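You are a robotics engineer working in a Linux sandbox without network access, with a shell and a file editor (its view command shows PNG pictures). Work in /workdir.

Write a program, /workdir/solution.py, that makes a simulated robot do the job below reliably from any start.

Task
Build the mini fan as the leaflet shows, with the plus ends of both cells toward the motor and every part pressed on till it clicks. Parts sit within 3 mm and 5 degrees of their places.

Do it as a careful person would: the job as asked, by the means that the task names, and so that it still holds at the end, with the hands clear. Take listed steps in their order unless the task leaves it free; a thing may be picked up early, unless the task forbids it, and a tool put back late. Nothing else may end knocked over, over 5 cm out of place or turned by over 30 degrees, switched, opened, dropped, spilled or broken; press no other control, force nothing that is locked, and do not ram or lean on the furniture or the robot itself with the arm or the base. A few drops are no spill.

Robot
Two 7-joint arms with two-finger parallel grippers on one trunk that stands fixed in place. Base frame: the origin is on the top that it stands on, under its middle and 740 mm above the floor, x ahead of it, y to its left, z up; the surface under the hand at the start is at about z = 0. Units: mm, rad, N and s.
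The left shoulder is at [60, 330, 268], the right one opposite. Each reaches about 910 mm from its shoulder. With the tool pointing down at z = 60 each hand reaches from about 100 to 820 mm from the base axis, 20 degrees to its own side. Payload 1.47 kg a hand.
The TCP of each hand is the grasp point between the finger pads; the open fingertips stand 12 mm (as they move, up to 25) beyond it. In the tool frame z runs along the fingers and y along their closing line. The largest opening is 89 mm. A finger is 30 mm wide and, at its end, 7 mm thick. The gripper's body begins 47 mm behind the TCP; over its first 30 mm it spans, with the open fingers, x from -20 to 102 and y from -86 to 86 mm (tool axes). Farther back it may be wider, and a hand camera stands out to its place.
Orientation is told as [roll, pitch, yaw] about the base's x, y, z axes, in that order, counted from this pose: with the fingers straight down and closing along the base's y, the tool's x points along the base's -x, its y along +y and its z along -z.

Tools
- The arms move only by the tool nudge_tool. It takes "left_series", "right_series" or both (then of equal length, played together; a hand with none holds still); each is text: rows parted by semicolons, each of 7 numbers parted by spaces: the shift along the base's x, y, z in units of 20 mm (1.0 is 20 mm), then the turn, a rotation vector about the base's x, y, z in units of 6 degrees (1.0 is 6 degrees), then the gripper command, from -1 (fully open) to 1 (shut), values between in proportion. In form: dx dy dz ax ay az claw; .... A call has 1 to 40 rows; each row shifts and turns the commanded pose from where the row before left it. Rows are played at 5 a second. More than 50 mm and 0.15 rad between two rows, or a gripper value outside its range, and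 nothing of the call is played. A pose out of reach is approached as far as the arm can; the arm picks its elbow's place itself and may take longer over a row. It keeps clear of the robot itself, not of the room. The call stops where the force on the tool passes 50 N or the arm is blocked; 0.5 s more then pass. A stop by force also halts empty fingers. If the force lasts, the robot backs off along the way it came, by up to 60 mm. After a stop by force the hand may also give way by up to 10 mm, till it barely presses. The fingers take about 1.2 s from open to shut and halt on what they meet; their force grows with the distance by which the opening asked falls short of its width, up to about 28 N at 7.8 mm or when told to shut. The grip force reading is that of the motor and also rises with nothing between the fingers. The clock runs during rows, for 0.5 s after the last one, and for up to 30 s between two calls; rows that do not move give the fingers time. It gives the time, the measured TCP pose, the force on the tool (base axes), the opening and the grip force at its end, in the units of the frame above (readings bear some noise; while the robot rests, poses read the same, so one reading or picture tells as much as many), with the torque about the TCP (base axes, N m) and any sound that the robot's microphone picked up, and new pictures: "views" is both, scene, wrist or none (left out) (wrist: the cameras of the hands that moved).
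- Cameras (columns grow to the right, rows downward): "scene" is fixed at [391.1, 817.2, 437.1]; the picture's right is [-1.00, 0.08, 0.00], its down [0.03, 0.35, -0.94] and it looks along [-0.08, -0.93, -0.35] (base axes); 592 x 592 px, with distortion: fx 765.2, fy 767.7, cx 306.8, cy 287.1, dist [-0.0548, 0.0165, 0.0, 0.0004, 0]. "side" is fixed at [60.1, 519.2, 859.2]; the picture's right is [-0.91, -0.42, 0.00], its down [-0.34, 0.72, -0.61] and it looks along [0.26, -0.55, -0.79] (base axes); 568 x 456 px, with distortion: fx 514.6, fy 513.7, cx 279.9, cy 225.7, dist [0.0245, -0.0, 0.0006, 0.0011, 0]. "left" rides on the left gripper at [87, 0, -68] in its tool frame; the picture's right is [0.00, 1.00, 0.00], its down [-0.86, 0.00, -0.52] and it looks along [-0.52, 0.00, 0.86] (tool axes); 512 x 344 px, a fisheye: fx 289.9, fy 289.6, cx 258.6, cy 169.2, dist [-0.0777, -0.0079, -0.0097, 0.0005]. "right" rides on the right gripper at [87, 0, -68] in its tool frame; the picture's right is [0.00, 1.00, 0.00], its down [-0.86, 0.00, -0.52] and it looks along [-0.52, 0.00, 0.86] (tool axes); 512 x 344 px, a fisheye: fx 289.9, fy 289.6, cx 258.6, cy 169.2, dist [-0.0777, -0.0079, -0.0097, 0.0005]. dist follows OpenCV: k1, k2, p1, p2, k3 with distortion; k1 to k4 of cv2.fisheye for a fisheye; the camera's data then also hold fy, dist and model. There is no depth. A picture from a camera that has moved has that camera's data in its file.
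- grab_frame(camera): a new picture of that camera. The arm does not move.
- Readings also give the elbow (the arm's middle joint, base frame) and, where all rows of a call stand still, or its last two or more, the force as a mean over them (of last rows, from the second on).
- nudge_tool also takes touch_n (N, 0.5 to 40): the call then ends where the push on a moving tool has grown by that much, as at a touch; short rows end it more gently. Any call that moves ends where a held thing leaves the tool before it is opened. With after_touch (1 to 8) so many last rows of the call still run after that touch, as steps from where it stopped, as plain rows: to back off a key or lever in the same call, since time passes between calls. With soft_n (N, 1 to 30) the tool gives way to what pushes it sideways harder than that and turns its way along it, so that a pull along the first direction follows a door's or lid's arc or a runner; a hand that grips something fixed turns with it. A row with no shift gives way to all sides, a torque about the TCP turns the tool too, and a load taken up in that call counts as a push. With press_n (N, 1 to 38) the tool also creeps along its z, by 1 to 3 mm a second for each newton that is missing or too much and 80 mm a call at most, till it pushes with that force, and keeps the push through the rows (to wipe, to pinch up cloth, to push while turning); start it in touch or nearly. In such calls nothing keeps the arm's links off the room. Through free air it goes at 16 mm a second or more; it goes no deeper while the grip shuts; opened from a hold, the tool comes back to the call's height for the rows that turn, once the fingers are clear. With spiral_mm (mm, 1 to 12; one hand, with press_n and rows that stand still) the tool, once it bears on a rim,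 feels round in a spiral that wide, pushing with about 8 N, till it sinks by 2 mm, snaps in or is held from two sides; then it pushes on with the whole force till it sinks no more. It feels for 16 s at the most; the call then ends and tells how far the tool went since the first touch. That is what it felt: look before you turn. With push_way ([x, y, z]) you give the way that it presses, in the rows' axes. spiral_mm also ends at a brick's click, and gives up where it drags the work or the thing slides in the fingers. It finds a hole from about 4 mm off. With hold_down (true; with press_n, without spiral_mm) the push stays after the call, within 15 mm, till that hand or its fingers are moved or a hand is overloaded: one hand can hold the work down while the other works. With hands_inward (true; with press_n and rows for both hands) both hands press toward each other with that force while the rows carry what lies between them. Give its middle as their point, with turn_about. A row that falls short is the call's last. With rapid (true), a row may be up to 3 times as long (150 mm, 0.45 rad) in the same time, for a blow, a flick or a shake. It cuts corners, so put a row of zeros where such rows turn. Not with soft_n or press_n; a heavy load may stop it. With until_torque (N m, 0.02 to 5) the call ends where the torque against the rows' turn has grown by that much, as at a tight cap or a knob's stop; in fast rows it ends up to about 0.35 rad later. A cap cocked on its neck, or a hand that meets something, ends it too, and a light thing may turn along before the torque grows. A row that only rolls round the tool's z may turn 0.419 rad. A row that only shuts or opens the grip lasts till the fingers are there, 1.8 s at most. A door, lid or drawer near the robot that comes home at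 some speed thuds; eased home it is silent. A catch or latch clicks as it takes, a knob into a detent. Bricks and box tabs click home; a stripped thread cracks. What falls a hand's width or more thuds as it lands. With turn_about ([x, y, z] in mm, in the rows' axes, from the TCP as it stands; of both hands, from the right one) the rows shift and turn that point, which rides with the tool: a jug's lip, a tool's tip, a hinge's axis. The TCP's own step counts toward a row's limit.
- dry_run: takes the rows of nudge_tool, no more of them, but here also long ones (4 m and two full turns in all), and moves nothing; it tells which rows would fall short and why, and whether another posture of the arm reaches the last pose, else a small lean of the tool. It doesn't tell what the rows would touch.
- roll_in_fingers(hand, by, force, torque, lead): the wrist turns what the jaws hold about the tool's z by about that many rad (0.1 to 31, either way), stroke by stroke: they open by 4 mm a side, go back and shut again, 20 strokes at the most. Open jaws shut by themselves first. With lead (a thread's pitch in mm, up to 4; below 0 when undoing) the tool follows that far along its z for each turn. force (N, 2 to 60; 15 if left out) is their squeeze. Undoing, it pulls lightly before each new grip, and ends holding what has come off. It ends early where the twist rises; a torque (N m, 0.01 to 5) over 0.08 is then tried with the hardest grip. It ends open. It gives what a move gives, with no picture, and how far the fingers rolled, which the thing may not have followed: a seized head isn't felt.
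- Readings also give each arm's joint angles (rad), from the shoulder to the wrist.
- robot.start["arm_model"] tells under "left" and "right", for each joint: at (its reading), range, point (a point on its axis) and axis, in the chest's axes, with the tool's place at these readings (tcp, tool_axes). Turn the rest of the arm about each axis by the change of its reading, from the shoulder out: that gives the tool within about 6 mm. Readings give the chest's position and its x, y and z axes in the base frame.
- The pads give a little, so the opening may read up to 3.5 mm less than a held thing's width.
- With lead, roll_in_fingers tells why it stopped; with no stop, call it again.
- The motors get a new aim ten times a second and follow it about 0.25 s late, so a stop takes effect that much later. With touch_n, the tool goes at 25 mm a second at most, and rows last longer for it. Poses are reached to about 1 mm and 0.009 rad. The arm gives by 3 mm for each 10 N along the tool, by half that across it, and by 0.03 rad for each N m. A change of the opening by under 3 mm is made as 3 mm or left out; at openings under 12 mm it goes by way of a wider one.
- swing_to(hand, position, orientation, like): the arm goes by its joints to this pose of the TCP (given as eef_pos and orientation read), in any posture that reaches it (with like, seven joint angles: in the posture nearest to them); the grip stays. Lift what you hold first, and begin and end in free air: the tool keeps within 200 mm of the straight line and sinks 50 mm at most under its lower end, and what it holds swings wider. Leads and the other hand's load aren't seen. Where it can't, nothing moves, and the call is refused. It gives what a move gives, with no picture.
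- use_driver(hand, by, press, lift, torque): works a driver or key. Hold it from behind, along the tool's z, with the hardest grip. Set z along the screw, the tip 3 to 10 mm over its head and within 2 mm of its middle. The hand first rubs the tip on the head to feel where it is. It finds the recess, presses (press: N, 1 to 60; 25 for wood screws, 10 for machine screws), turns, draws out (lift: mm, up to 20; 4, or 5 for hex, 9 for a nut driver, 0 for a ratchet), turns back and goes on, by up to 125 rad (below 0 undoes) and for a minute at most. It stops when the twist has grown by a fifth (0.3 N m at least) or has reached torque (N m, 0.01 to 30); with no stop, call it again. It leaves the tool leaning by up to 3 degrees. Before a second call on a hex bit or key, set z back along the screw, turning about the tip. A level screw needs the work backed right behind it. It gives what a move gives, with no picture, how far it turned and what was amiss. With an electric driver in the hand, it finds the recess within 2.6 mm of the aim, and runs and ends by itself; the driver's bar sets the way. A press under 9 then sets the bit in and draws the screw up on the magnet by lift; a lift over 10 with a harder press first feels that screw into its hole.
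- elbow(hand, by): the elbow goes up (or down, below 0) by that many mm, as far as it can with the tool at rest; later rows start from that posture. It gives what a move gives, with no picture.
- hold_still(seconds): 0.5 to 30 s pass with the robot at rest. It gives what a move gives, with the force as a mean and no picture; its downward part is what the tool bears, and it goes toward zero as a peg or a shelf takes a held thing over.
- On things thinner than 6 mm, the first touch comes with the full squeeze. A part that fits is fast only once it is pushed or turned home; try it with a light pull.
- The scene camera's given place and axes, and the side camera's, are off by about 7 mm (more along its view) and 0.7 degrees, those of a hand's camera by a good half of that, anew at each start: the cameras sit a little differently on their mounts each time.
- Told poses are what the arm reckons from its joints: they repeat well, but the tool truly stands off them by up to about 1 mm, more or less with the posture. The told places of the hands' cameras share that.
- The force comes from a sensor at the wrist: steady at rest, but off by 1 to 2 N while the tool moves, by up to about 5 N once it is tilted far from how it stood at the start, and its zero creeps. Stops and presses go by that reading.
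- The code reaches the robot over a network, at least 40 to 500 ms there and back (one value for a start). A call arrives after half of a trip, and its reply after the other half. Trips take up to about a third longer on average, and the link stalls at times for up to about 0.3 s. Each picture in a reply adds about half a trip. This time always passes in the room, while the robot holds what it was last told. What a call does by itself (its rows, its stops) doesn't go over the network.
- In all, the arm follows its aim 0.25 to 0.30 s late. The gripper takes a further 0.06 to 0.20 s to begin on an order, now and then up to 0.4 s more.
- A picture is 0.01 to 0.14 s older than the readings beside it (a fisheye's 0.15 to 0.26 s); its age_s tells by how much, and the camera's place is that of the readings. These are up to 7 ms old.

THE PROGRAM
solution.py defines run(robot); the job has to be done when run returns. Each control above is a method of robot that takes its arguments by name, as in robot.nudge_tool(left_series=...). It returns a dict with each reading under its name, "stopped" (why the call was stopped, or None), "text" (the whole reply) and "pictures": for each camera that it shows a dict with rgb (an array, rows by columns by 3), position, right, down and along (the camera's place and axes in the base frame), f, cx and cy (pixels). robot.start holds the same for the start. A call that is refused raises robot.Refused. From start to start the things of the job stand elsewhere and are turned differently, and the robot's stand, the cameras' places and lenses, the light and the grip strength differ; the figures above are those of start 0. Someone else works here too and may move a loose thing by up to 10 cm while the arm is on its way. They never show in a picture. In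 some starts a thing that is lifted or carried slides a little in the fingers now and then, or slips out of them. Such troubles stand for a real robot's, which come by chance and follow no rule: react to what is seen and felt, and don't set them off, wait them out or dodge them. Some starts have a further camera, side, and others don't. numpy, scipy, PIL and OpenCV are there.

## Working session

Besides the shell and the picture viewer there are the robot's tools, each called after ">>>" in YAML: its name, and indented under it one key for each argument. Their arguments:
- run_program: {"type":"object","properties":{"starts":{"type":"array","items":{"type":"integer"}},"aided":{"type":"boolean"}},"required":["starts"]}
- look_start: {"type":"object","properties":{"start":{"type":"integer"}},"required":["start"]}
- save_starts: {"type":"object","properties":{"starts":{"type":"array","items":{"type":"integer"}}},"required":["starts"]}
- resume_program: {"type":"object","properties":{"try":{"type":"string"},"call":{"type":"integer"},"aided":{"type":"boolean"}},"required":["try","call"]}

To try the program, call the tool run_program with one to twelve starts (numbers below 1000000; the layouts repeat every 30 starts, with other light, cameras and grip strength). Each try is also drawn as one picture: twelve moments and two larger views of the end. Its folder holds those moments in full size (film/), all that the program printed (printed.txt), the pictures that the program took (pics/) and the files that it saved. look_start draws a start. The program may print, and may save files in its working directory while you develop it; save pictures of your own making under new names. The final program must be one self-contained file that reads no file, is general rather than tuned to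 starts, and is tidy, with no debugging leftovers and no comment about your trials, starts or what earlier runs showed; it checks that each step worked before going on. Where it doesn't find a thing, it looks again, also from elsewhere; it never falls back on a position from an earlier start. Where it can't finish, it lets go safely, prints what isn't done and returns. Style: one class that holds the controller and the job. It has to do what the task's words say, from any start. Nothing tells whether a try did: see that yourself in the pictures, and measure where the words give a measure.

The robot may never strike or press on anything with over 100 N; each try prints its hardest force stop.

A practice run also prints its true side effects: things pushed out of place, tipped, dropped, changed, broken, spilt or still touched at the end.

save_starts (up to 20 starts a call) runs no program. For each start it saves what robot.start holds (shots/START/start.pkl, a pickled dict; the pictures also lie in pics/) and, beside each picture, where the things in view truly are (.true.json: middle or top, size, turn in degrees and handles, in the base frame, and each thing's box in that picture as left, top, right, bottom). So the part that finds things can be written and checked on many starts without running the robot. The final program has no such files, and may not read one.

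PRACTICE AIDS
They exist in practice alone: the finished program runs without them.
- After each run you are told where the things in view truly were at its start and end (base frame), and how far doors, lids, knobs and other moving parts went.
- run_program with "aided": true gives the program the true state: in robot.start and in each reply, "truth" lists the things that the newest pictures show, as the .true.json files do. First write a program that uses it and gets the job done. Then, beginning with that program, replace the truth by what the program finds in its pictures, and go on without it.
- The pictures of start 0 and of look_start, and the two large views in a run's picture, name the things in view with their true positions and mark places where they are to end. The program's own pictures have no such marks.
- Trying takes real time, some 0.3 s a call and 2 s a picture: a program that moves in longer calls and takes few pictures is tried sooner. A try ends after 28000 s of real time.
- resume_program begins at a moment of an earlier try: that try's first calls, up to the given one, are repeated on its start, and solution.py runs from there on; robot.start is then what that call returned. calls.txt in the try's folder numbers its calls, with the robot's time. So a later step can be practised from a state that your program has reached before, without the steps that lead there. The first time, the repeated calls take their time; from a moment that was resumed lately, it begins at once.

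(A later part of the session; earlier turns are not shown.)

```bash
cd /workdir; cat > show_truth2.py <<'E'
import json,glob,pickle
import numpy as np
from PIL import Image
for s in range(40):
    th={}
    for f in glob.glob(f'shots/{s}/pics/*.true.json'):
        for t in json.load(open(f))['things']:
            th[(t['name'],tuple(t['centre']))]=t
    b=[t for k,t in th.items() if k[0]=='mini fan board'][0]
    c=np.array(b['centre'])
    print(s,b['centre'],b['yaw'],' '.join(f"{k[0][-5:]}:{tuple(int(v) for v in (np.array(k[1])-c)[:2])},{th[k]['yaw']:.0f}" for k in sorted(th) if 'board' not in k[0]))
W=Image.new('RGB',(568*4,456*3))
for i in range(12):
    W.paste(Image.fromarray(pickle.load(open(f'shots/{i}/start.pkl','rb'))['pictures']['side']['rgb']),(568*(i%4),456*(i//4)))
W.save('m_side.png')
E
python3 show_truth2.py
```

```text
0 [300.0, 25.0, 21.0] -90.0 cover:(70, 205),-90  cell:(-85, 205),-90  cell:(-35, 205),-90 motor:(-70, -170),-90 eller:(20, -165),-90 stick:(7, 20),-90  cage:(35, -245),-90  dish:(-65, -245),-90 aflet:(280, -49),-90
1 [350.0, 25.0, 21.0] -90.0 cover:(70, 205),-90  cell:(-85, 205),-90  cell:(-35, 205),-90 motor:(-70, -170),-90 eller:(20, -165),-90 stick:(7, 20),-90  cage:(35, -245),-90  dish:(-65, -245),-90 aflet:(279, -34),-90
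2 [350.0, 25.0, 21.0] -90.0 cover:(70, 205),-90  cell:(-85, 205),-90  cell:(-35, 205),-90 motor:(-70, -170),-90 eller:(20, -165),-90 stick:(7, 20),-90  cage:(35, -245),-90  dish:(-65, -245),-90 aflet:(273, -2),-87
3 [350.0, 125.0, 21.0] -90.0 cover:(70, 205),-90  cell:(-85, 205),-90  cell:(-35, 205),-90 motor:(-70, -170),-90 eller:(20, -165),-90 stick:(7, 20),-90  cage:(35, -245),-90  dish:(-65, -245),-90 aflet:(276, 19),-86
4 [300.0, -25.0, 21.0] -90.0 cover:(70, 205),-90  cell:(-85, 205),-90  cell:(-35, 205),-90 motor:(-70, -170),-90 eller:(20, -165),-90 stick:(8, 20),-90  cage:(35, -245),-90  dish:(-65, -245),-90 aflet:(268, -69),-87
5 [350.0, -25.0, 21.0] -90.0 cover:(70, 205),-90  cell:(-85, 205),-90  cell:(-35, 205),-90 motor:(-70, -170),-90 eller:(20, -165),-90 stick:(8, 20),-90  cage:(35, -245),-90  dish:(-65, -245),-90 aflet:(276, 7),-90
6 [350.0, 25.0, 21.0] -90.0 cover:(70, 205),-90  cell:(-85, 205),-90  cell:(-35, 205),-90 motor:(-70, -170),-90 eller:(20, -165),-90 stick:(7, 20),-90  cage:(35, -245),-90  dish:(-65, -245),-90 aflet:(265, -14),-92
7 [350.0, 25.0, 21.0] -90.0 cover:(70, 205),-90  cell:(-85, 205),-90  cell:(-35, 205),-90 motor:(-70, -170),-90 eller:(20, -165),-90 stick:(7, 20),-90  cage:(35, -245),-90  dish:(-65, -245),-90 aflet:(280, 29),-88
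8 [300.0, 75.0, 21.0] -90.0 cover:(70, 205),-90  cell:(-85, 205),-90  cell:(-35, 205),-90 motor:(-70, -170),-90 eller:(20, -165),-90 stick:(7, 20),-90  cage:(35, -245),-90  dish:(-65, -245),-90 aflet:(281, 44),-90
9 [350.0, 25.0, 21.0] -90.0 cover:(70, 205),-90  cell:(-85, 205),-90  cell:(-35, 205),-90 motor:(-70, -170),-90 eller:(20, -165),-90 stick:(7, 20),-90  cage:(35, -245),-90  dish:(-65, -245),-90 aflet:(278, 69),-91
10 [350.0, -25.0, 21.0] -90.0 cover:(70, 205),-90  cell:(-85, 205),-90  cell:(-35, 205),-90 motor:(-70, -170),-90 eller:(20, -165),-90 stick:(7, 20),-90  cage:(35, -245),-90  dish:(-65, -245),-90 aflet:(268, -36),-88
11 [350.0, 25.0, 21.0] -90.0 cover:(70, 205),-90  cell:(-85, 205),-90  cell:(-35, 205),-90 motor:(-70, -170),-90 eller:(20, -165),-90 stick:(7, 20),-90  cage:(35, -245),-90  dish:(-65, -245),-90 aflet:(263, -4),-91
12 [350.0, 25.0, 21.0] -90.0 cover:(70, 205),-90  cell:(-85, 205),-90  cell:(-35, 205),-90 motor:(-70, -170),-90 eller:(20, -165),-90 stick:(7, 20),-90  cage:(35, -245),-90  dish:(-65, -245),-90 aflet:(275, 51),-89
13 [300.0, 25.0, 21.0] -90.0 cover:(70, 205),-90  cell:(-85, 205),-90  cell:(-35, 205),-90 motor:(-70, -170),-90 eller:(20, -165),-90 stick:(7, 20),-90  cage:(35, -245),-90  dish:(-65, -245),-90 aflet:(272, 11),-89
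14 [350.0, 25.0, 21.0] -90.0 cover:(70, 205),-90  cell:(-85, 205),-90  cell:(-35, 205),-90 motor:(-70, -170),-90 eller:(20, -165),-90 stick:(7, 20),-90  cage:(35, -245),-90  dish:(-65, -245),-90 aflet:(269, 15),-91
15 [300.0, 75.0, 21.0] -90.0 cover:(70, 205),-90  cell:(-85, 205),-90  cell:(-35, 205),-90 motor:(-70, -170),-90 eller:(20, -165),-90 stick:(7, 20),-90  cage:(35, -245),-90  dish:(-65, -245),-90 aflet:(266, 10),-89
16 [350.0, 25.0, 21.0] -90.0 cover:(70, 205),-90  cell:(-85, 205),-90  cell:(-35, 205),-90 motor:(-70, -170),-90 eller:(20, -165),-90 stick:(7, 20),-90  cage:(35, -245),-90  dish:(-65, -245),-90 aflet:(270, 38),-91
17 [350.0, 25.0, 21.0] -90.0 cover:(70, 205),-90  cell:(-85, 205),-90  cell:(-35, 205),-90 motor:(-70, -170),-90 eller:(20, -165),-90 stick:(7, 20),-90  cage:(35, -245),-90  dish:(-65, -245),-90 aflet:(281, 38),-91
18 [350.0, 25.0, 21.0] -90.0 cover:(70, 205),-90  cell:(-85, 205),-90  cell:(-35, 205),-90 motor:(-70, -170),-90 eller:(20, -165),-90 stick:(7, 20),-90  cage:(35, -245),-90  dish:(-65, -245),-90 aflet:(267, 25),-91
19 [350.0, 25.0, 21.0] -90.0 cover:(70, 205),-90  cell:(-85, 205),-90  cell:(-35, 205),-90 motor:(-70, -170),-90 eller:(20, -165),-90 stick:(7, 20),-90  cage:(35, -245),-90  dish:(-65, -245),-90 aflet:(265, -39),-90
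20 [350.0, 25.0, 21.0] -90.0 cover:(70, 205),-90  cell:(-85, 205),-90  cell:(-35, 205),-90 motor:(-70, -170),-90 eller:(20, -165),-90 stick:(7, 20),-90  cage:(35, -245),-90  dish:(-65, -245),-90 aflet:(269, 6),-89
21 [350.0, 125.0, 21.0] -90.0 cover:(70, 205),-90  cell:(-85, 205),-90  cell:(-35, 205),-90 motor:(-70, -170),-90 eller:(20, -165),-90 stick:(7, 20),-90  cage:(35, -245),-90  dish:(-65, -245),-90 aflet:(270, 42),-93
22 [350.0, 25.0, 21.0] -90.0 cover:(70, 205),-90  cell:(-85, 205),-90  cell:(-35, 205),-90 motor:(-70, -170),-90 eller:(20, -165),-90 stick:(7, 20),-90  cage:(35, -245),-90  dish:(-65, -245),-90 aflet:(273, 18),-93
23 [350.0, 25.0, 21.0] -90.0 cover:(70, 205),-90  cell:(-85, 205),-90  cell:(-35, 205),-90 motor:(-70, -170),-90 eller:(20, -165),-90 stick:(7, 20),-90  cage:(35, -245),-90  dish:(-65, -245),-90 aflet:(277, 32),-92
24 [350.0, 125.0, 21.0] -90.0 cover:(70, 205),-90  cell:(-85, 205),-90  cell:(-35, 205),-90 motor:(-70, -170),-90 eller:(20, -165),-90 stick:(7, 20),-90  cage:(35, -245),-90  dish:(-65, -245),-90 aflet:(270, 21),-87
25 [350.0, -75.0, 21.0] -90.0 cover:(70, 205),-90  cell:(-85, 205),-90  cell:(-35, 205),-90 motor:(-70, -170),-90 eller:(20, -165),-90 stick:(8, 20),-90  cage:(35, -245),-90  dish:(-65, -245),-90 aflet:(267, -37),-88
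26 [300.0, 25.0, 21.0] -90.0 cover:(70, 205),-90  cell:(-85, 205),-90  cell:(-35, 205),-90 motor:(-70, -170),-90 eller:(20, -165),-90 stick:(7, 20),-90  cage:(35, -245),-90  dish:(-65, -245),-90 aflet:(281, 15),-91
27 [350.0, 25.0, 21.0] -90.0 cover:(70, 205),-90  cell:(-85, 205),-90  cell:(-35, 205),-90 motor:(-70, -170),-90 eller:(20, -165),-90 stick:(7, 20),-90  cage:(35, -245),-90  dish:(-65, -245),-90 aflet:(281, -19),-89
28 [350.0, 75.0, 21.0] -90.0 cover:(70, 205),-90  cell:(-85, 205),-90  cell:(-35, 205),-90 motor:(-70, -170),-90 eller:(20, -165),-90 stick:(7, 20),-90  cage:(35, -245),-90  dish:(-65, -245),-90 aflet:(274, 18),-89
29 [350.0, 25.0, 21.0] -90.0 cover:(70, 205),-90  cell:(-85, 205),-90  cell:(-35, 205),-90 motor:(-70, -170),-90 eller:(20, -165),-90 stick:(7, 20),-90  cage:(35, -245),-90  dish:(-65, -245),-90 aflet:(276, 24),-88
30 [300.0, 25.0, 21.0] -90.0 cover:(70, 205),-90  cell:(-85, 205),-90  cell:(-35, 205),-90 motor:(-70, -170),-90 eller:(20, -165),-90 stick:(7, 20),-90  cage:(35, -245),-90  dish:(-65, -245),-90 aflet:(280, -49),-90
31 [350.0, 25.0, 21.0] -90.0 cover:(70, 205),-90  cell:(-85, 205),-90  cell:(-35, 205),-90 motor:(-70, -170),-90 eller:(20, -165),-90 stick:(7, 20),-90  cage:(35, -245),-90  dish:(-65, -245),-90 aflet:(279, -34),-90
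32 [350.0, 25.0, 21.0] -90.0 cover:(70, 205),-90  cell:(-85, 205),-90  cell:(-35, 205),-90 motor:(-70, -170),-90 eller:(20, -165),-90 stick:(7, 20),-90  cage:(35, -245),-90  dish:(-65, -245),-90 aflet:(273, -2),-87
33 [350.0, 125.0, 21.0] -90.0 cover:(70, 205),-90  cell:(-85, 205),-90  cell:(-35, 205),-90 motor:(-70, -170),-90 eller:(20, -165),-90 stick:(7, 20),-90  cage:(35, -245),-90  dish:(-65, -245),-90 aflet:(276, 19),-86
34 [300.0, -25.0, 21.0] -90.0 cover:(70, 205),-90  cell:(-85, 205),-90  cell:(-35, 205),-90 motor:(-70, -170),-90 eller:(20, -165),-90 stick:(7, 20),-90  cage:(35, -245),-90  dish:(-65, -245),-90 aflet:(268, -69),-87
35 [350.0, -25.0, 21.0] -90.0 cover:(70, 205),-90  cell:(-85, 205),-90  cell:(-35, 205),-90 motor:(-70, -170),-90 eller:(20, -165),-90 stick:(8, 20),-90  cage:(35, -245),-90  dish:(-65, -245),-90 aflet:(276, 7),-90
36 [350.0, 25.0, 21.0] -90.0 cover:(70, 205),-90  cell:(-85, 205),-90  cell:(-35, 205),-90 motor:(-70, -170),-90 eller:(20, -165),-90 stick:(7, 20),-90  cage:(35, -245),-90  dish:(-65, -245),-90 aflet:(265, -14),-92
37 [350.0, 25.0, 21.0] -90.0 cover:(70, 205),-90  cell:(-85, 205),-90  cell:(-35, 205),-90 motor:(-70, -170),-90 eller:(20, -165),-90 stick:(7, 20),-90  cage:(35, -245),-90  dish:(-65, -245),-90 aflet:(280, 29),-88
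38 [300.0, 75.0, 21.0] -90.0 cover:(70, 205),-90  cell:(-85, 205),-90  cell:(-35, 205),-90 motor:(-70, -170),-90 eller:(20, -165),-90 stick:(7, 20),-90  cage:(35, -245),-90  dish:(-65, -245),-90 aflet:(281, 44),-90
39 [350.0, 25.0, 21.0] -90.0 cover:(70, 205),-90  cell:(-85, 205),-90  cell:(-35, 205),-90 motor:(-70, -170),-90 eller:(20, -165),-90 stick:(7, 20),-90  cage:(35, -245),-90  dish:(-65, -245),-90 aflet:(278, 69),-91
```

View /workdir/m_side.png

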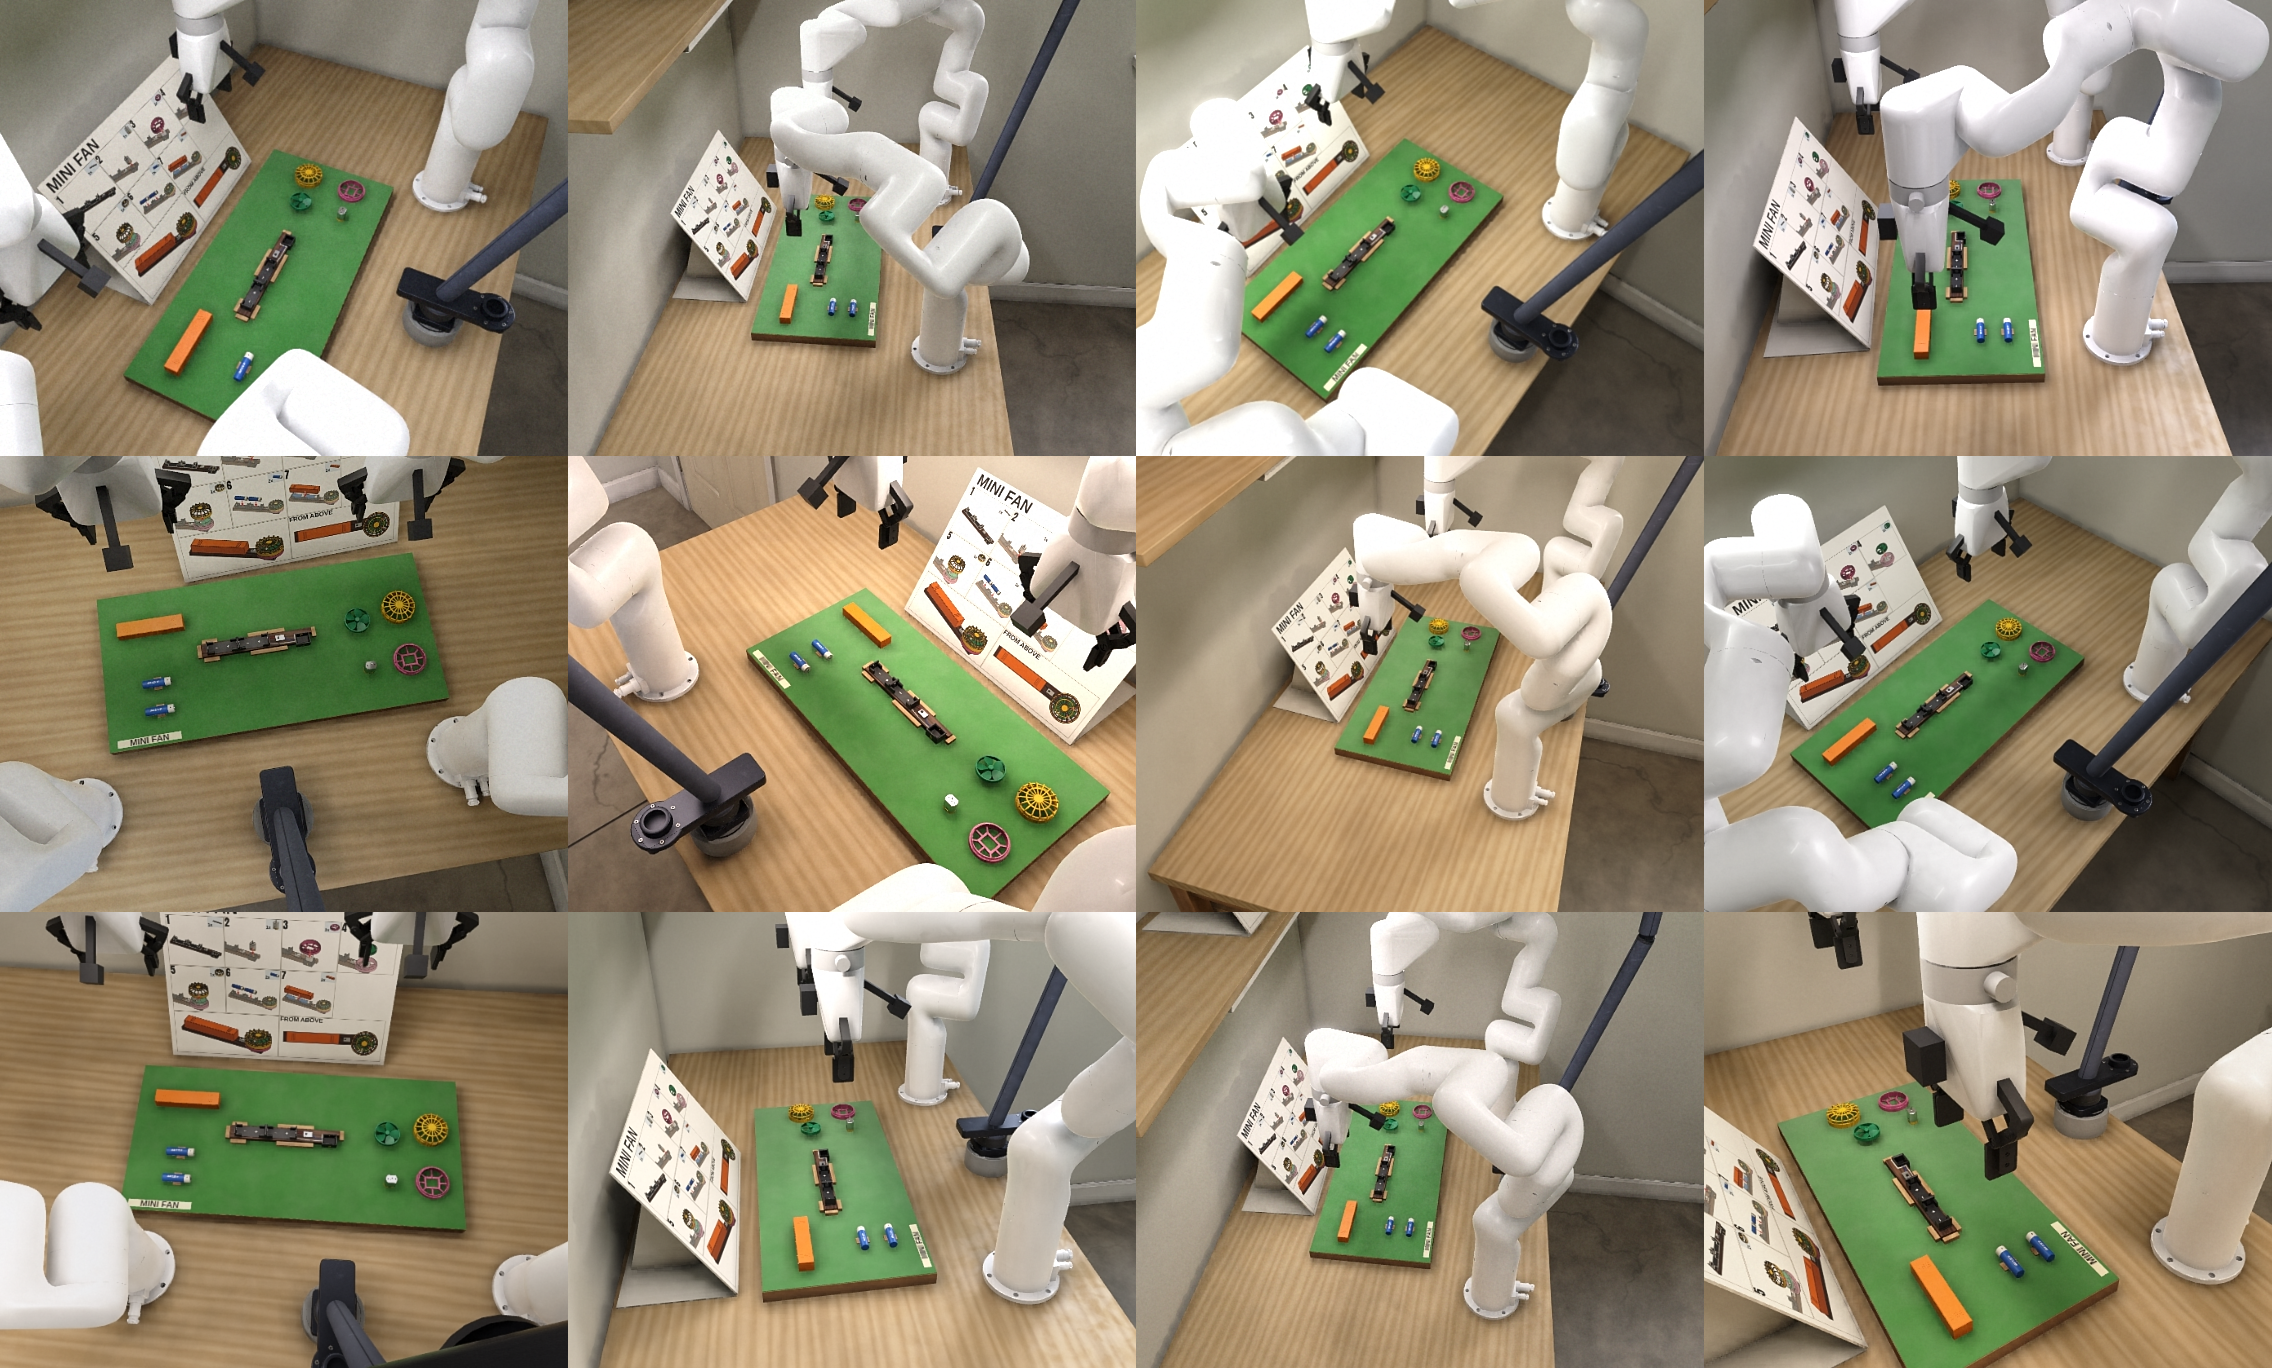

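```bash
mkdir -p /workdir/dev; cd /workdir; cat > dev/base.py <<'E'
import numpy as np, cv2, pickle, math
from scipy.spatial.transform import Rotation as Rot
R0=np.diag([-1.,1.,-1.])
def rpy(o): return Rot.from_euler('xyz',o)
class B:
    def __init__(s,robot):
        s.r=robot; s.last=robot.start; s.claw={'left':-1,'right':-1}; s.n=0
    def pos(s,h): return np.array(s.last[h+'_eef_pos'],float)
    def ori(s,h): return np.array(s.last[h+'_orientation'],float)
    def rows(s,h,rows,**k):
        t='; '.join(' '.join('%.5f'%v for v in r) for r in rows)
        s.last=s.r.nudge_tool(**{h+'_series':t},**k)
        s.claw[h]=rows[-1][6]
        return s.last
    def go(s,h,p,o=None,step=30,claw=None,settle=0,**k):
        d=np.array(p,float)-s.pos(h)
        rv=np.zeros(3) if o is None else (rpy(o)*rpy(s.ori(h)).inv()).as_rotvec()
        n=max(1,math.ceil(np.linalg.norm(d)/step),math.ceil(np.linalg.norm(rv)/0.13))
        c=s.claw[h] if claw is None else claw
        rows=[list(d/n/20)+list(np.degrees(rv)/n/6)+[c]]*n+[[0]*6+[c]]*settle
        return s.rows(h,rows,**k)
    def grip(s,h,w,n=1):
        c=1-2*w/88.7
        return s.rows(h,[[0]*6+[float(np.clip(c,-1,1))]]*n)
    def show(s,h,tag=''):
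        l=s.last
        print(tag,'t',l['time_s'],l[h+'_eef_pos'],l[h+'_orientation'],'F',l[h+'_contact_force'],'T',l[h+'_ft_torque'],'w',l[h+'_opening'],'g',l[h+'_grasp_force'],l['stopped'],{k:v for k,v in l.items() if not k.startswith(('left','right','chest')) and k not in('text','pictures','truth','time_s','stopped')})
    def snap(s,h,tag):
        r=s.r.grab_frame(camera=h)
        p=r['pictures'][h]
        pickle.dump(dict(pic=p,state={k:v for k,v in s.last.items() if k!='pictures'},truth=r.get('truth')),open(f'{tag}.pkl','wb'))
        return p
E
cat dev/base.py > solution.py; cat >> solution.py <<'E'
def run(robot):
    b=B(robot)
    h='right'
    print(robot.start.keys())
    b.go('left',[300,330,300],[0,0,0])
    for i,(y,z) in enumerate([(-130,230),(-20,230),(80,230),(80,150),(-20,150),(-130,150)]):
        x=484+ (z-60)*0.73-85
        b.go(h,[x+10,y,z-10],[0,-0.4,0],settle=2); b.show(h)
        b.snap(h,f'leaf{i}')
    print(b.last['text'])
    b.go(h,[350,-130,200],[0,0,0])
    for nm,(x,y) in dict(motor=(230,-145),dish=(235,-220),cage=(335,-220),prop=(320,-140),head=(307,-35),mid=(307,45),tail=(307,110)).items():
        b.go(h,[x+30,y,95],[0,0,0],settle=2); b.show(h,nm)
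        b.snap(h,nm+'_a')
        b.go(h,[x+45,y,80],[0,0.5,0],settle=2); b.show(h,nm)
        b.snap(h,nm+'_b')
        b.go(h,[x+30,y,100],[0,0,0])
    b.go(h,[300,-200,250],[0,0,0])
    h='left'
    for nm,(x,y) in dict(cell=(240,230),cover=(370,230)).items():
        b.go(h,[x+30,y,95],[0,0,0],settle=2); b.show(h,nm)
        b.snap(h,nm+'_a')
        b.go(h,[x+45,y,80],[0,0.5,0],settle=2); b.show(h,nm)
        b.snap(h,nm+'_b')
        b.go(h,[x+30,y,100],[0,0,0])
E
```

```text
(no output)
```

>>> run_program:
  starts: [0]
  aided: true

```text
start 0: the program ran to its end; ended at 67 s after 60 calls; force stops 0; side effects: none; picture: runs/003_start0/film.png
truly, at the start (base frame, mm): fan motor middle [230.0, -145.0, 42.0], turned -90.0 degrees; guard dish middle [235.0, -220.0, 31.0], turned -90.0 degrees; fan propeller middle [320.0, -140.0, 41.0], turned -90.0 degrees; guard cage middle [335.0, -220.0, 36.0], turned -90.0 degrees; blue cell middle [215.0, 230.0, 32.0], turned -90.0 degrees; blue cell middle [265.0, 230.0, 32.0], turned -90.0 degrees; battery cover middle [370.0, 230.0, 35.0], turned -90.0 degrees; mini fan leaflet middle [580.0, -24.0, 133.0], turned -90.0 degrees; fan stick middle [307.0, 45.0, 38.0], turned -90.0 degrees; mini fan board middle [300.0, 25.0, 21.0], turned -90.0 degrees
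truly, at the end (base frame, mm): fan motor middle [230.0, -145.0, 42.0], turned -90.0 degrees; guard dish middle [235.0, -220.0, 31.0], turned -90.0 degrees; fan propeller middle [320.0, -140.0, 41.0], turned -90.0 degrees; guard cage middle [335.0, -220.0, 36.0], turned -90.0 degrees; blue cell middle [215.0, 230.0, 32.0], turned -90.0 degrees; blue cell middle [265.0, 230.0, 32.0], turned -90.0 degrees; battery cover middle [370.0, 230.0, 35.0], turned -90.0 degrees; fan stick middle [307.0, 45.0, 38.0], turned -90.0 degrees; mini fan board middle [300.0, 25.0, 21.0], turned -90.0 degrees; mini fan leaflet middle [580.0, -24.0, 133.0], turned -90.0 degrees
right_mean force: [-0.19, -0.36, -0.11]
right_ft_torque: [0.03, -0.02, -0.01]
right_opening: 88.7
right_grasp_force: 0.1
right_joint angles: [0.29, -0.072, 0.185, 2.52, -0.471, 0.377, -2.255]
right_elbow: [87.0, -311.9, 563.8]
right joints allow a turn about the tool's z of: [5.411, -0.698]
chest position: [-0.0, -0.1, 268.0]
chest axes: [[1.0, 0.0, 0.0], [0.0, 1.0, 0.0], [0.0, 0.0, 1.0]]
motor t 17.2 [260.8, -145.7, 94.4] [0.0, 0.001, -0.007] F [-0.1, -0.1, 0.1] T [0.01, -0.01, -0.01] w 88.7 g 0.0 None {}
motor t 19.1 [275.0, -144.9, 80.2] [0.005, 0.501, 0.002] F [-0.3, -0.6, 0.1] T [0.08, -0.03, -0.07] w 88.7 g 0.1 None {}
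dish t 22.4 [264.2, -219.9, 94.4] [-0.007, 0.002, 0.004] F [0.2, -0.2, 0.1] T [0.03, 0.03, 0.0] w 88.7 g 0.1 None {}
dish t 24.4 [280.3, -219.9, 80.4] [-0.002, 0.503, -0.003] F [-0.2, -0.4, -0.1] T [0.05, 0.0, -0.05] w 88.7 g 0.1 None {}
cage t 27.9 [365.1, -220.4, 94.7] [0.002, 0.0, 0.004] F [0.0, -0.5, 0.3] T [0.07, 0.0, -0.01] w 88.7 g 0.1 None {}
cage t 29.9 [379.6, -219.5, 79.8] [-0.005, 0.501, -0.005] F [0.0, -0.6, -0.1] T [0.08, 0.03, -0.07] w 88.7 g 0.0 None {}
prop t 33.3 [350.2, -140.4, 95.2] [-0.002, 0.003, 0.005] F [-0.3, -0.3, -0.3] T [0.05, -0.04, -0.01] w 88.7 g 0.0 None {}
prop t 35.2 [364.4, -139.9, 80.2] [-0.002, 0.499, 0.0] F [-0.5, -0.1, -0.2] T [0.01, -0.03, -0.02] w 88.7 g 0.1 None {}
head t 38.8 [337.2, -35.3, 94.6] [0.0, 0.0, -0.002] F [0.2, -0.5, -0.2] T [0.08, 0.03, 0.0] w 88.7 g 0.1 None {}
head t 40.7 [352.4, -34.7, 79.8] [0.0, 0.499, 0.002] F [-0.4, -0.3, 0.0] T [0.03, -0.03, -0.04] w 88.7 g 0.0 None {}
mid t 43.9 [336.9, 45.5, 94.7] [-0.002, -0.002, 0.0] F [0.0, -0.5, -0.2] T [0.09, 0.01, -0.01] w 88.7 g 0.1 None {}
mid t 45.9 [352.3, 45.0, 80.6] [0.009, 0.499, 0.005] F [-0.1, -0.2, 0.1] T [0.02, 0.0, -0.03] w 88.7 g 0.1 None {}
tail t 49.0 [336.5, 110.1, 94.7] [0.0, 0.0, 0.003] F [0.0, -0.2, 0.1] T [0.04, 0.0, -0.01] w 88.7 g 0.0 None {}
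tail t 51.0 [352.7, 109.7, 80.8] [0.007, 0.496, 0.0] F [0.0, -0.5, 0.1] T [0.06, 0.02, -0.06] w 88.7 g 0.0 None {}
cell t 58.2 [269.4, 229.6, 95.6] [0.0, 0.0, 0.002] F [0.2, 0.1, 0.0] T [-0.01, 0.04, 0.0] w 88.7 g 0.1 None {}
cell t 60.2 [285.4, 230.5, 80.4] [-0.003, 0.499, -0.005] F [0.4, -0.1, 0.1] T [0.02, 0.05, -0.02] w 88.7 g 0.0 None {}
cover t 63.7 [400.4, 229.9, 94.8] [0.002, 0.004, -0.002] F [0.2, -0.1, -0.1] T [0.02, 0.02, 0.0] w 88.7 g 0.0 None {}
cover t 65.7 [415.0, 229.6, 80.0] [0.0, 0.5, 0.002] F [0.4, -0.1, -0.1] T [0.03, 0.05, -0.01] w 88.7 g 0.1 None {}
```

```bash
cd /workdir; ls -R runs/003_start0 | head -80; ls; cat runs/003_start0/printed.txt | head -50; head -20 runs/003_start0/calls.txt | cut -c1-250
```

```text
runs/003_start0:
cage_a.pkl
cage_b.pkl
calls.txt
cell_a.pkl
cell_b.pkl
cover_a.pkl
cover_b.pkl
dish_a.pkl
dish_b.pkl
film
film.png
head_a.pkl
head_b.pkl
leaf0.pkl
leaf1.pkl
leaf2.pkl
leaf3.pkl
leaf4.pkl
leaf5.pkl
mid_a.pkl
mid_b.pkl
motor_a.pkl
motor_b.pkl
pics
printed.txt
prop_a.pkl
prop_b.pkl
solution.py
tail_a.pkl
tail_b.pkl

runs/003_start0/film:
00_0s.png
01_6s.png
02_11s.png
03_22s.png
04_28s.png
05_33s.png
06_39s.png
07_44s.png
08_49s.png
09_62s.png
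10_67s.png
11_67s.png

runs/003_start0/pics:
000_left.json
000_left.png
000_right.json
000_right.png
000_scene.json
000_scene.png
000_side.json
000_side.png
003_right.json
003_right.png
006_right.json
006_right.png
008_right.json
008_right.png
010_right.json
010_right.png
013_right.json
013_right.png
015_right.json
015_right.png
019_right.json
019_right.png
021_right.json
021_right.png
025_right.json
025_right.png
027_right.json
027_right.png
031_right.json
031_right.png
033_right.json
033_right.png
037_right.json
dev
m_side.png
pics
runs
shots
show_truth.py
show_truth2.py
solution.py
start0
dict_keys(['stopped', 'text', 'time_s', 'left_eef_pos', 'left_orientation', 'left_contact_force', 'left_ft_torque', 'left_opening', 'left_grasp_force', 'left_joint angles', 'left_elbow', 'right_eef_pos', 'right_orientation', 'right_contact_force', 'right_ft_torque', 'right_opening', 'right_grasp_force', 'right_joint angles', 'right_elbow', 'chest position', 'chest axes', 'truth', 'pictures', 'arm_model'])
 t 3.6 [532.8, -130.4, 220.0] [0.002, -0.4, 0.0] F [0.2, -0.2, -0.1] T [0.02, 0.01, 0.0] w 88.7 g 0.0 None {}
 t 5.6 [533.5, -20.3, 220.3] [0.002, -0.4, 0.0] F [0.2, -0.3, 0.3] T [0.04, 0.02, 0.0] w 88.7 g 0.0 None {}
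 t 7.6 [532.5, 80.5, 219.5] [0.002, -0.4, 0.0] F [0.3, -0.4, -0.1] T [0.05, 0.03, 0.02] w 88.7 g 0.1 None {}
 t 9.5 [474.0, 79.8, 140.2] [-0.007, -0.4, 0.002] F [-0.3, -0.3, 0.2] T [0.05, -0.04, 0.0] w 88.7 g 0.1 None {}
 t 11.5 [475.4, -20.4, 139.7] [0.003, -0.403, -0.002] F [-0.1, -0.3, -0.1] T [0.04, -0.02, 0.0] w 88.7 g 0.0 None {}
 t 13.4 [474.6, -129.1, 140.4] [-0.005, -0.396, 0.003] F [0.0, -0.2, -0.2] T [0.03, -0.02, -0.01] w 88.7 g 0.1 None {}
time_s: 13.4
left_eef_pos: [300.2, 330.0, 299.1]
left_orientation: [0.002, 0.0, 0.002]
left_contact_force: [0.1, -0.1, 0.1]
left_mean force: [0.11, -0.07, 0.09]
left_ft_torque: [0.02, 0.01, 0.01]
left_opening: 88.7
left_grasp_force: 0.0
left_joint angles: [-1.709, 1.382, 2.485, 2.423, -0.702, 1.953, -2.155]
left_elbow: [53.0, 612.0, 363.8]
right_eef_pos: [474.6, -129.1, 140.4]
right_orientation: [-0.005, -0.396, 0.003]
right_contact_force: [0.0, -0.2, -0.2]
right_mean force: [-0.19, -0.36, -0.11]
right_ft_torque: [0.03, -0.02, -0.01]
right_opening: 88.7
right_grasp_force: 0.1
right_joint angles: [0.29, -0.072, 0.185, 2.52, -0.471, 0.377, -2.255]
right_elbow: [87.0, -311.9, 563.8]
right joints allow a turn about the tool's z of: [5.411, -0.698]
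chest position: [-0.0, -0.1, 268.0]
chest axes: [[1.0, 0.0, 0.0], [0.0, 1.0, 0.0], [0.0, 0.0, 1.0]]
motor t 17.2 [260.8, -145.7, 94.4] [0.0, 0.001, -0.007] F [-0.1, -0.1, 0.1] T [0.01, -0.01, -0.01] w 88.7 g 0.0 None {}
motor t 19.1 [275.0, -144.9, 80.2] [0.005, 0.501, 0.002] F [-0.3, -0.6, 0.1] T [0.08, -0.03, -0.07] w 88.7 g 0.1 None {}
dish t 22.4 [264.2, -219.9, 94.4] [-0.007, 0.002, 0.004] F [0.2, -0.2, 0.1] T [0.03, 0.03, 0.0] w 88.7 g 0.1 None {}
dish t 24.4 [280.3, -219.9, 80.4] [-0.002, 0.503, -0.003] F [-0.2, -0.4, -0.1] T [0.05, 0.0, -0.05] w 88.7 g 0.1 None {}
cage t 27.9 [365.1, -220.4, 94.7] [0.002, 0.0, 0.004] F [0.0, -0.5, 0.3] T [0.07, 0.0, -0.01] w 88.7 g 0.1 None {}
cage t 29.9 [379.6, -219.5, 79.8] [-0.005, 0.501, -0.005] F [0.0, -0.6, -0.1] T [0.08, 0.03, -0.07] w 88.7 g 0.0 None {}
prop t 33.3 [350.2, -140.4, 95.2] [-0.002, 0.003, 0.005] F [-0.3, -0.3, -0.3] T [0.05, -0.04, -0.01] w 88.7 g 0.0 None {}
prop t 35.2 [364.4, -139.9, 80.2] [-0.002, 0.499, 0.0] F [-0.5, -0.1, -0.2] T [0.01, -0.03, -0.02] w 88.7 g 0.1 None {}
head t 38.8 [337.2, -35.3, 94.6] [0.0, 0.0, -0.002] F [0.2, -0.5, -0.2] T [0.08, 0.03, 0.0] w 88.7 g 0.1 None {}
head t 40.7 [352.4, -34.7, 79.8] [0.0, 0.499, 0.002] F [-0.4, -0.3, 0.0] T [0.03, -0.03, -0.04] w 88.7 g 0.0 None {}
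mid t 43.9 [336.9, 45.5, 94.7] [-0.002, -0.002, 0.0] F [0.0, -0.5, -0.2] T [0.09, 0.01, -0.01] w 88.7 g 0.1 None {}
mid t 45.9 [352.3, 45.0, 80.6] [0.009, 0.499, 0.005] F [-0.1, -0.2, 0.1] T [0.02, 0.0, -0.03] w 88.7 g 0.1 None {}
tail t 49.0 [336.5, 110.1, 94.7] [0.0, 0.0, 0.003] F [0.0, -0.2, 0.1] T [0.04, 0.0, -0.01] w 88.7 g 0.0 None {}
tail t 51.0 [352.7, 109.7, 80.8] [0.007, 0.496, 0.0] F [0.0, -0.5, 0.1] T [0.06, 0.02, -0.06] w 88.7 g 0.0 None {}
cell t 58.2 [269.4, 229.6, 95.6] [0.0, 0.0, 0.002] F [0.2, 0.1, 0.0] T [-0.01, 0.04, 0.0] w 88.7 g 0.1 None {}
cell t 60.2 [285.4, 230.5, 80.4] [-0.003, 0.499, -0.005] F [0.4, -0.1, 0.1] T [0.02, 0.05, -0.02] w 88.7 g 0.0 None {}
cover t 63.7 [400.4, 229.9, 94.8] [0.002, 0.004, -0.002] F [0.2, -0.1, -0.1] T [0.02, 0.02, 0.0] w 88.7 g 0.0 None {}
cover t 65.7 [415.0, 229.6, 80.0] [0.0, 0.5, 0.002] F [0.4, -0.1, -0.1] T [0.03, 0.05, -0.01] w 88.7 g 0.1 None {}
1 1.8 s nudge_tool
2 3.6 s nudge_tool
3 3.7 s grab_frame
4 5.6 s nudge_tool
5 5.7 s grab_frame
6 7.6 s nudge_tool
7 7.7 s grab_frame
8 9.5 s nudge_tool
9 9.6 s grab_frame
10 11.5 s nudge_tool
11 11.6 s grab_frame
12 13.4 s nudge_tool
13 13.5 s grab_frame
14 15.2 s nudge_tool
15 17.2 s nudge_tool
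16 17.3 s grab_frame
17 19.1 s nudge_tool
18 19.2 s grab_frame
19 20.7 s nudge_tool
20 22.4 s nudge_tool
```

```bash
cd /workdir; cat > dev/mont.py <<'E'
import sys,pickle,cv2,numpy as np
# mont.py out cols scale rot files...
out,cols,sc,rot=sys.argv[1],int(sys.argv[2]),float(sys.argv[3]),int(sys.argv[4])
ims=[]
for f in sys.argv[5:]:
    im=pickle.load(open(f,'rb'))['pic']['rgb'][...,::-1] if f.endswith('pkl') else cv2.imread(f)
    if rot: im=im[::-1,::-1]
    im=cv2.resize(np.ascontiguousarray(im),None,fx=sc,fy=sc,interpolation=cv2.INTER_CUBIC)
    cv2.putText(im,f.split('/')[-1][:-4],(5,20),0,0.6,(0,255,255),2)
    ims.append(im)
h=max(i.shape[0] for i in ims);w=max(i.shape[1] for i in ims)
W=np.zeros((h*((len(ims)+cols-1)//cols),w*cols,3),np.uint8)
for i,im in enumerate(ims): W[h*(i//cols):h*(i//cols)+im.shape[0],w*(i%cols):w*(i%cols)+im.shape[1]]=im
cv2.imwrite(out,W)
E
R=runs/003_start0; python3 dev/mont.py m1.png 2 2 1 $R/leaf{2,1,0,3,4,5}.pkl;  python3 dev/mont.py m2.png 2 2 1 $R/{motor,dish,cage}_{a,b}.pkl; python3 dev/mont.py m3.png 2 2 1 $R/{prop,cell,cover}_{a,b}.pkl; python3 dev/mont.py m4.png 2 2 1 $R/{head,mid,tail}_{a,b}.pkl
```

```text
(no output)
```

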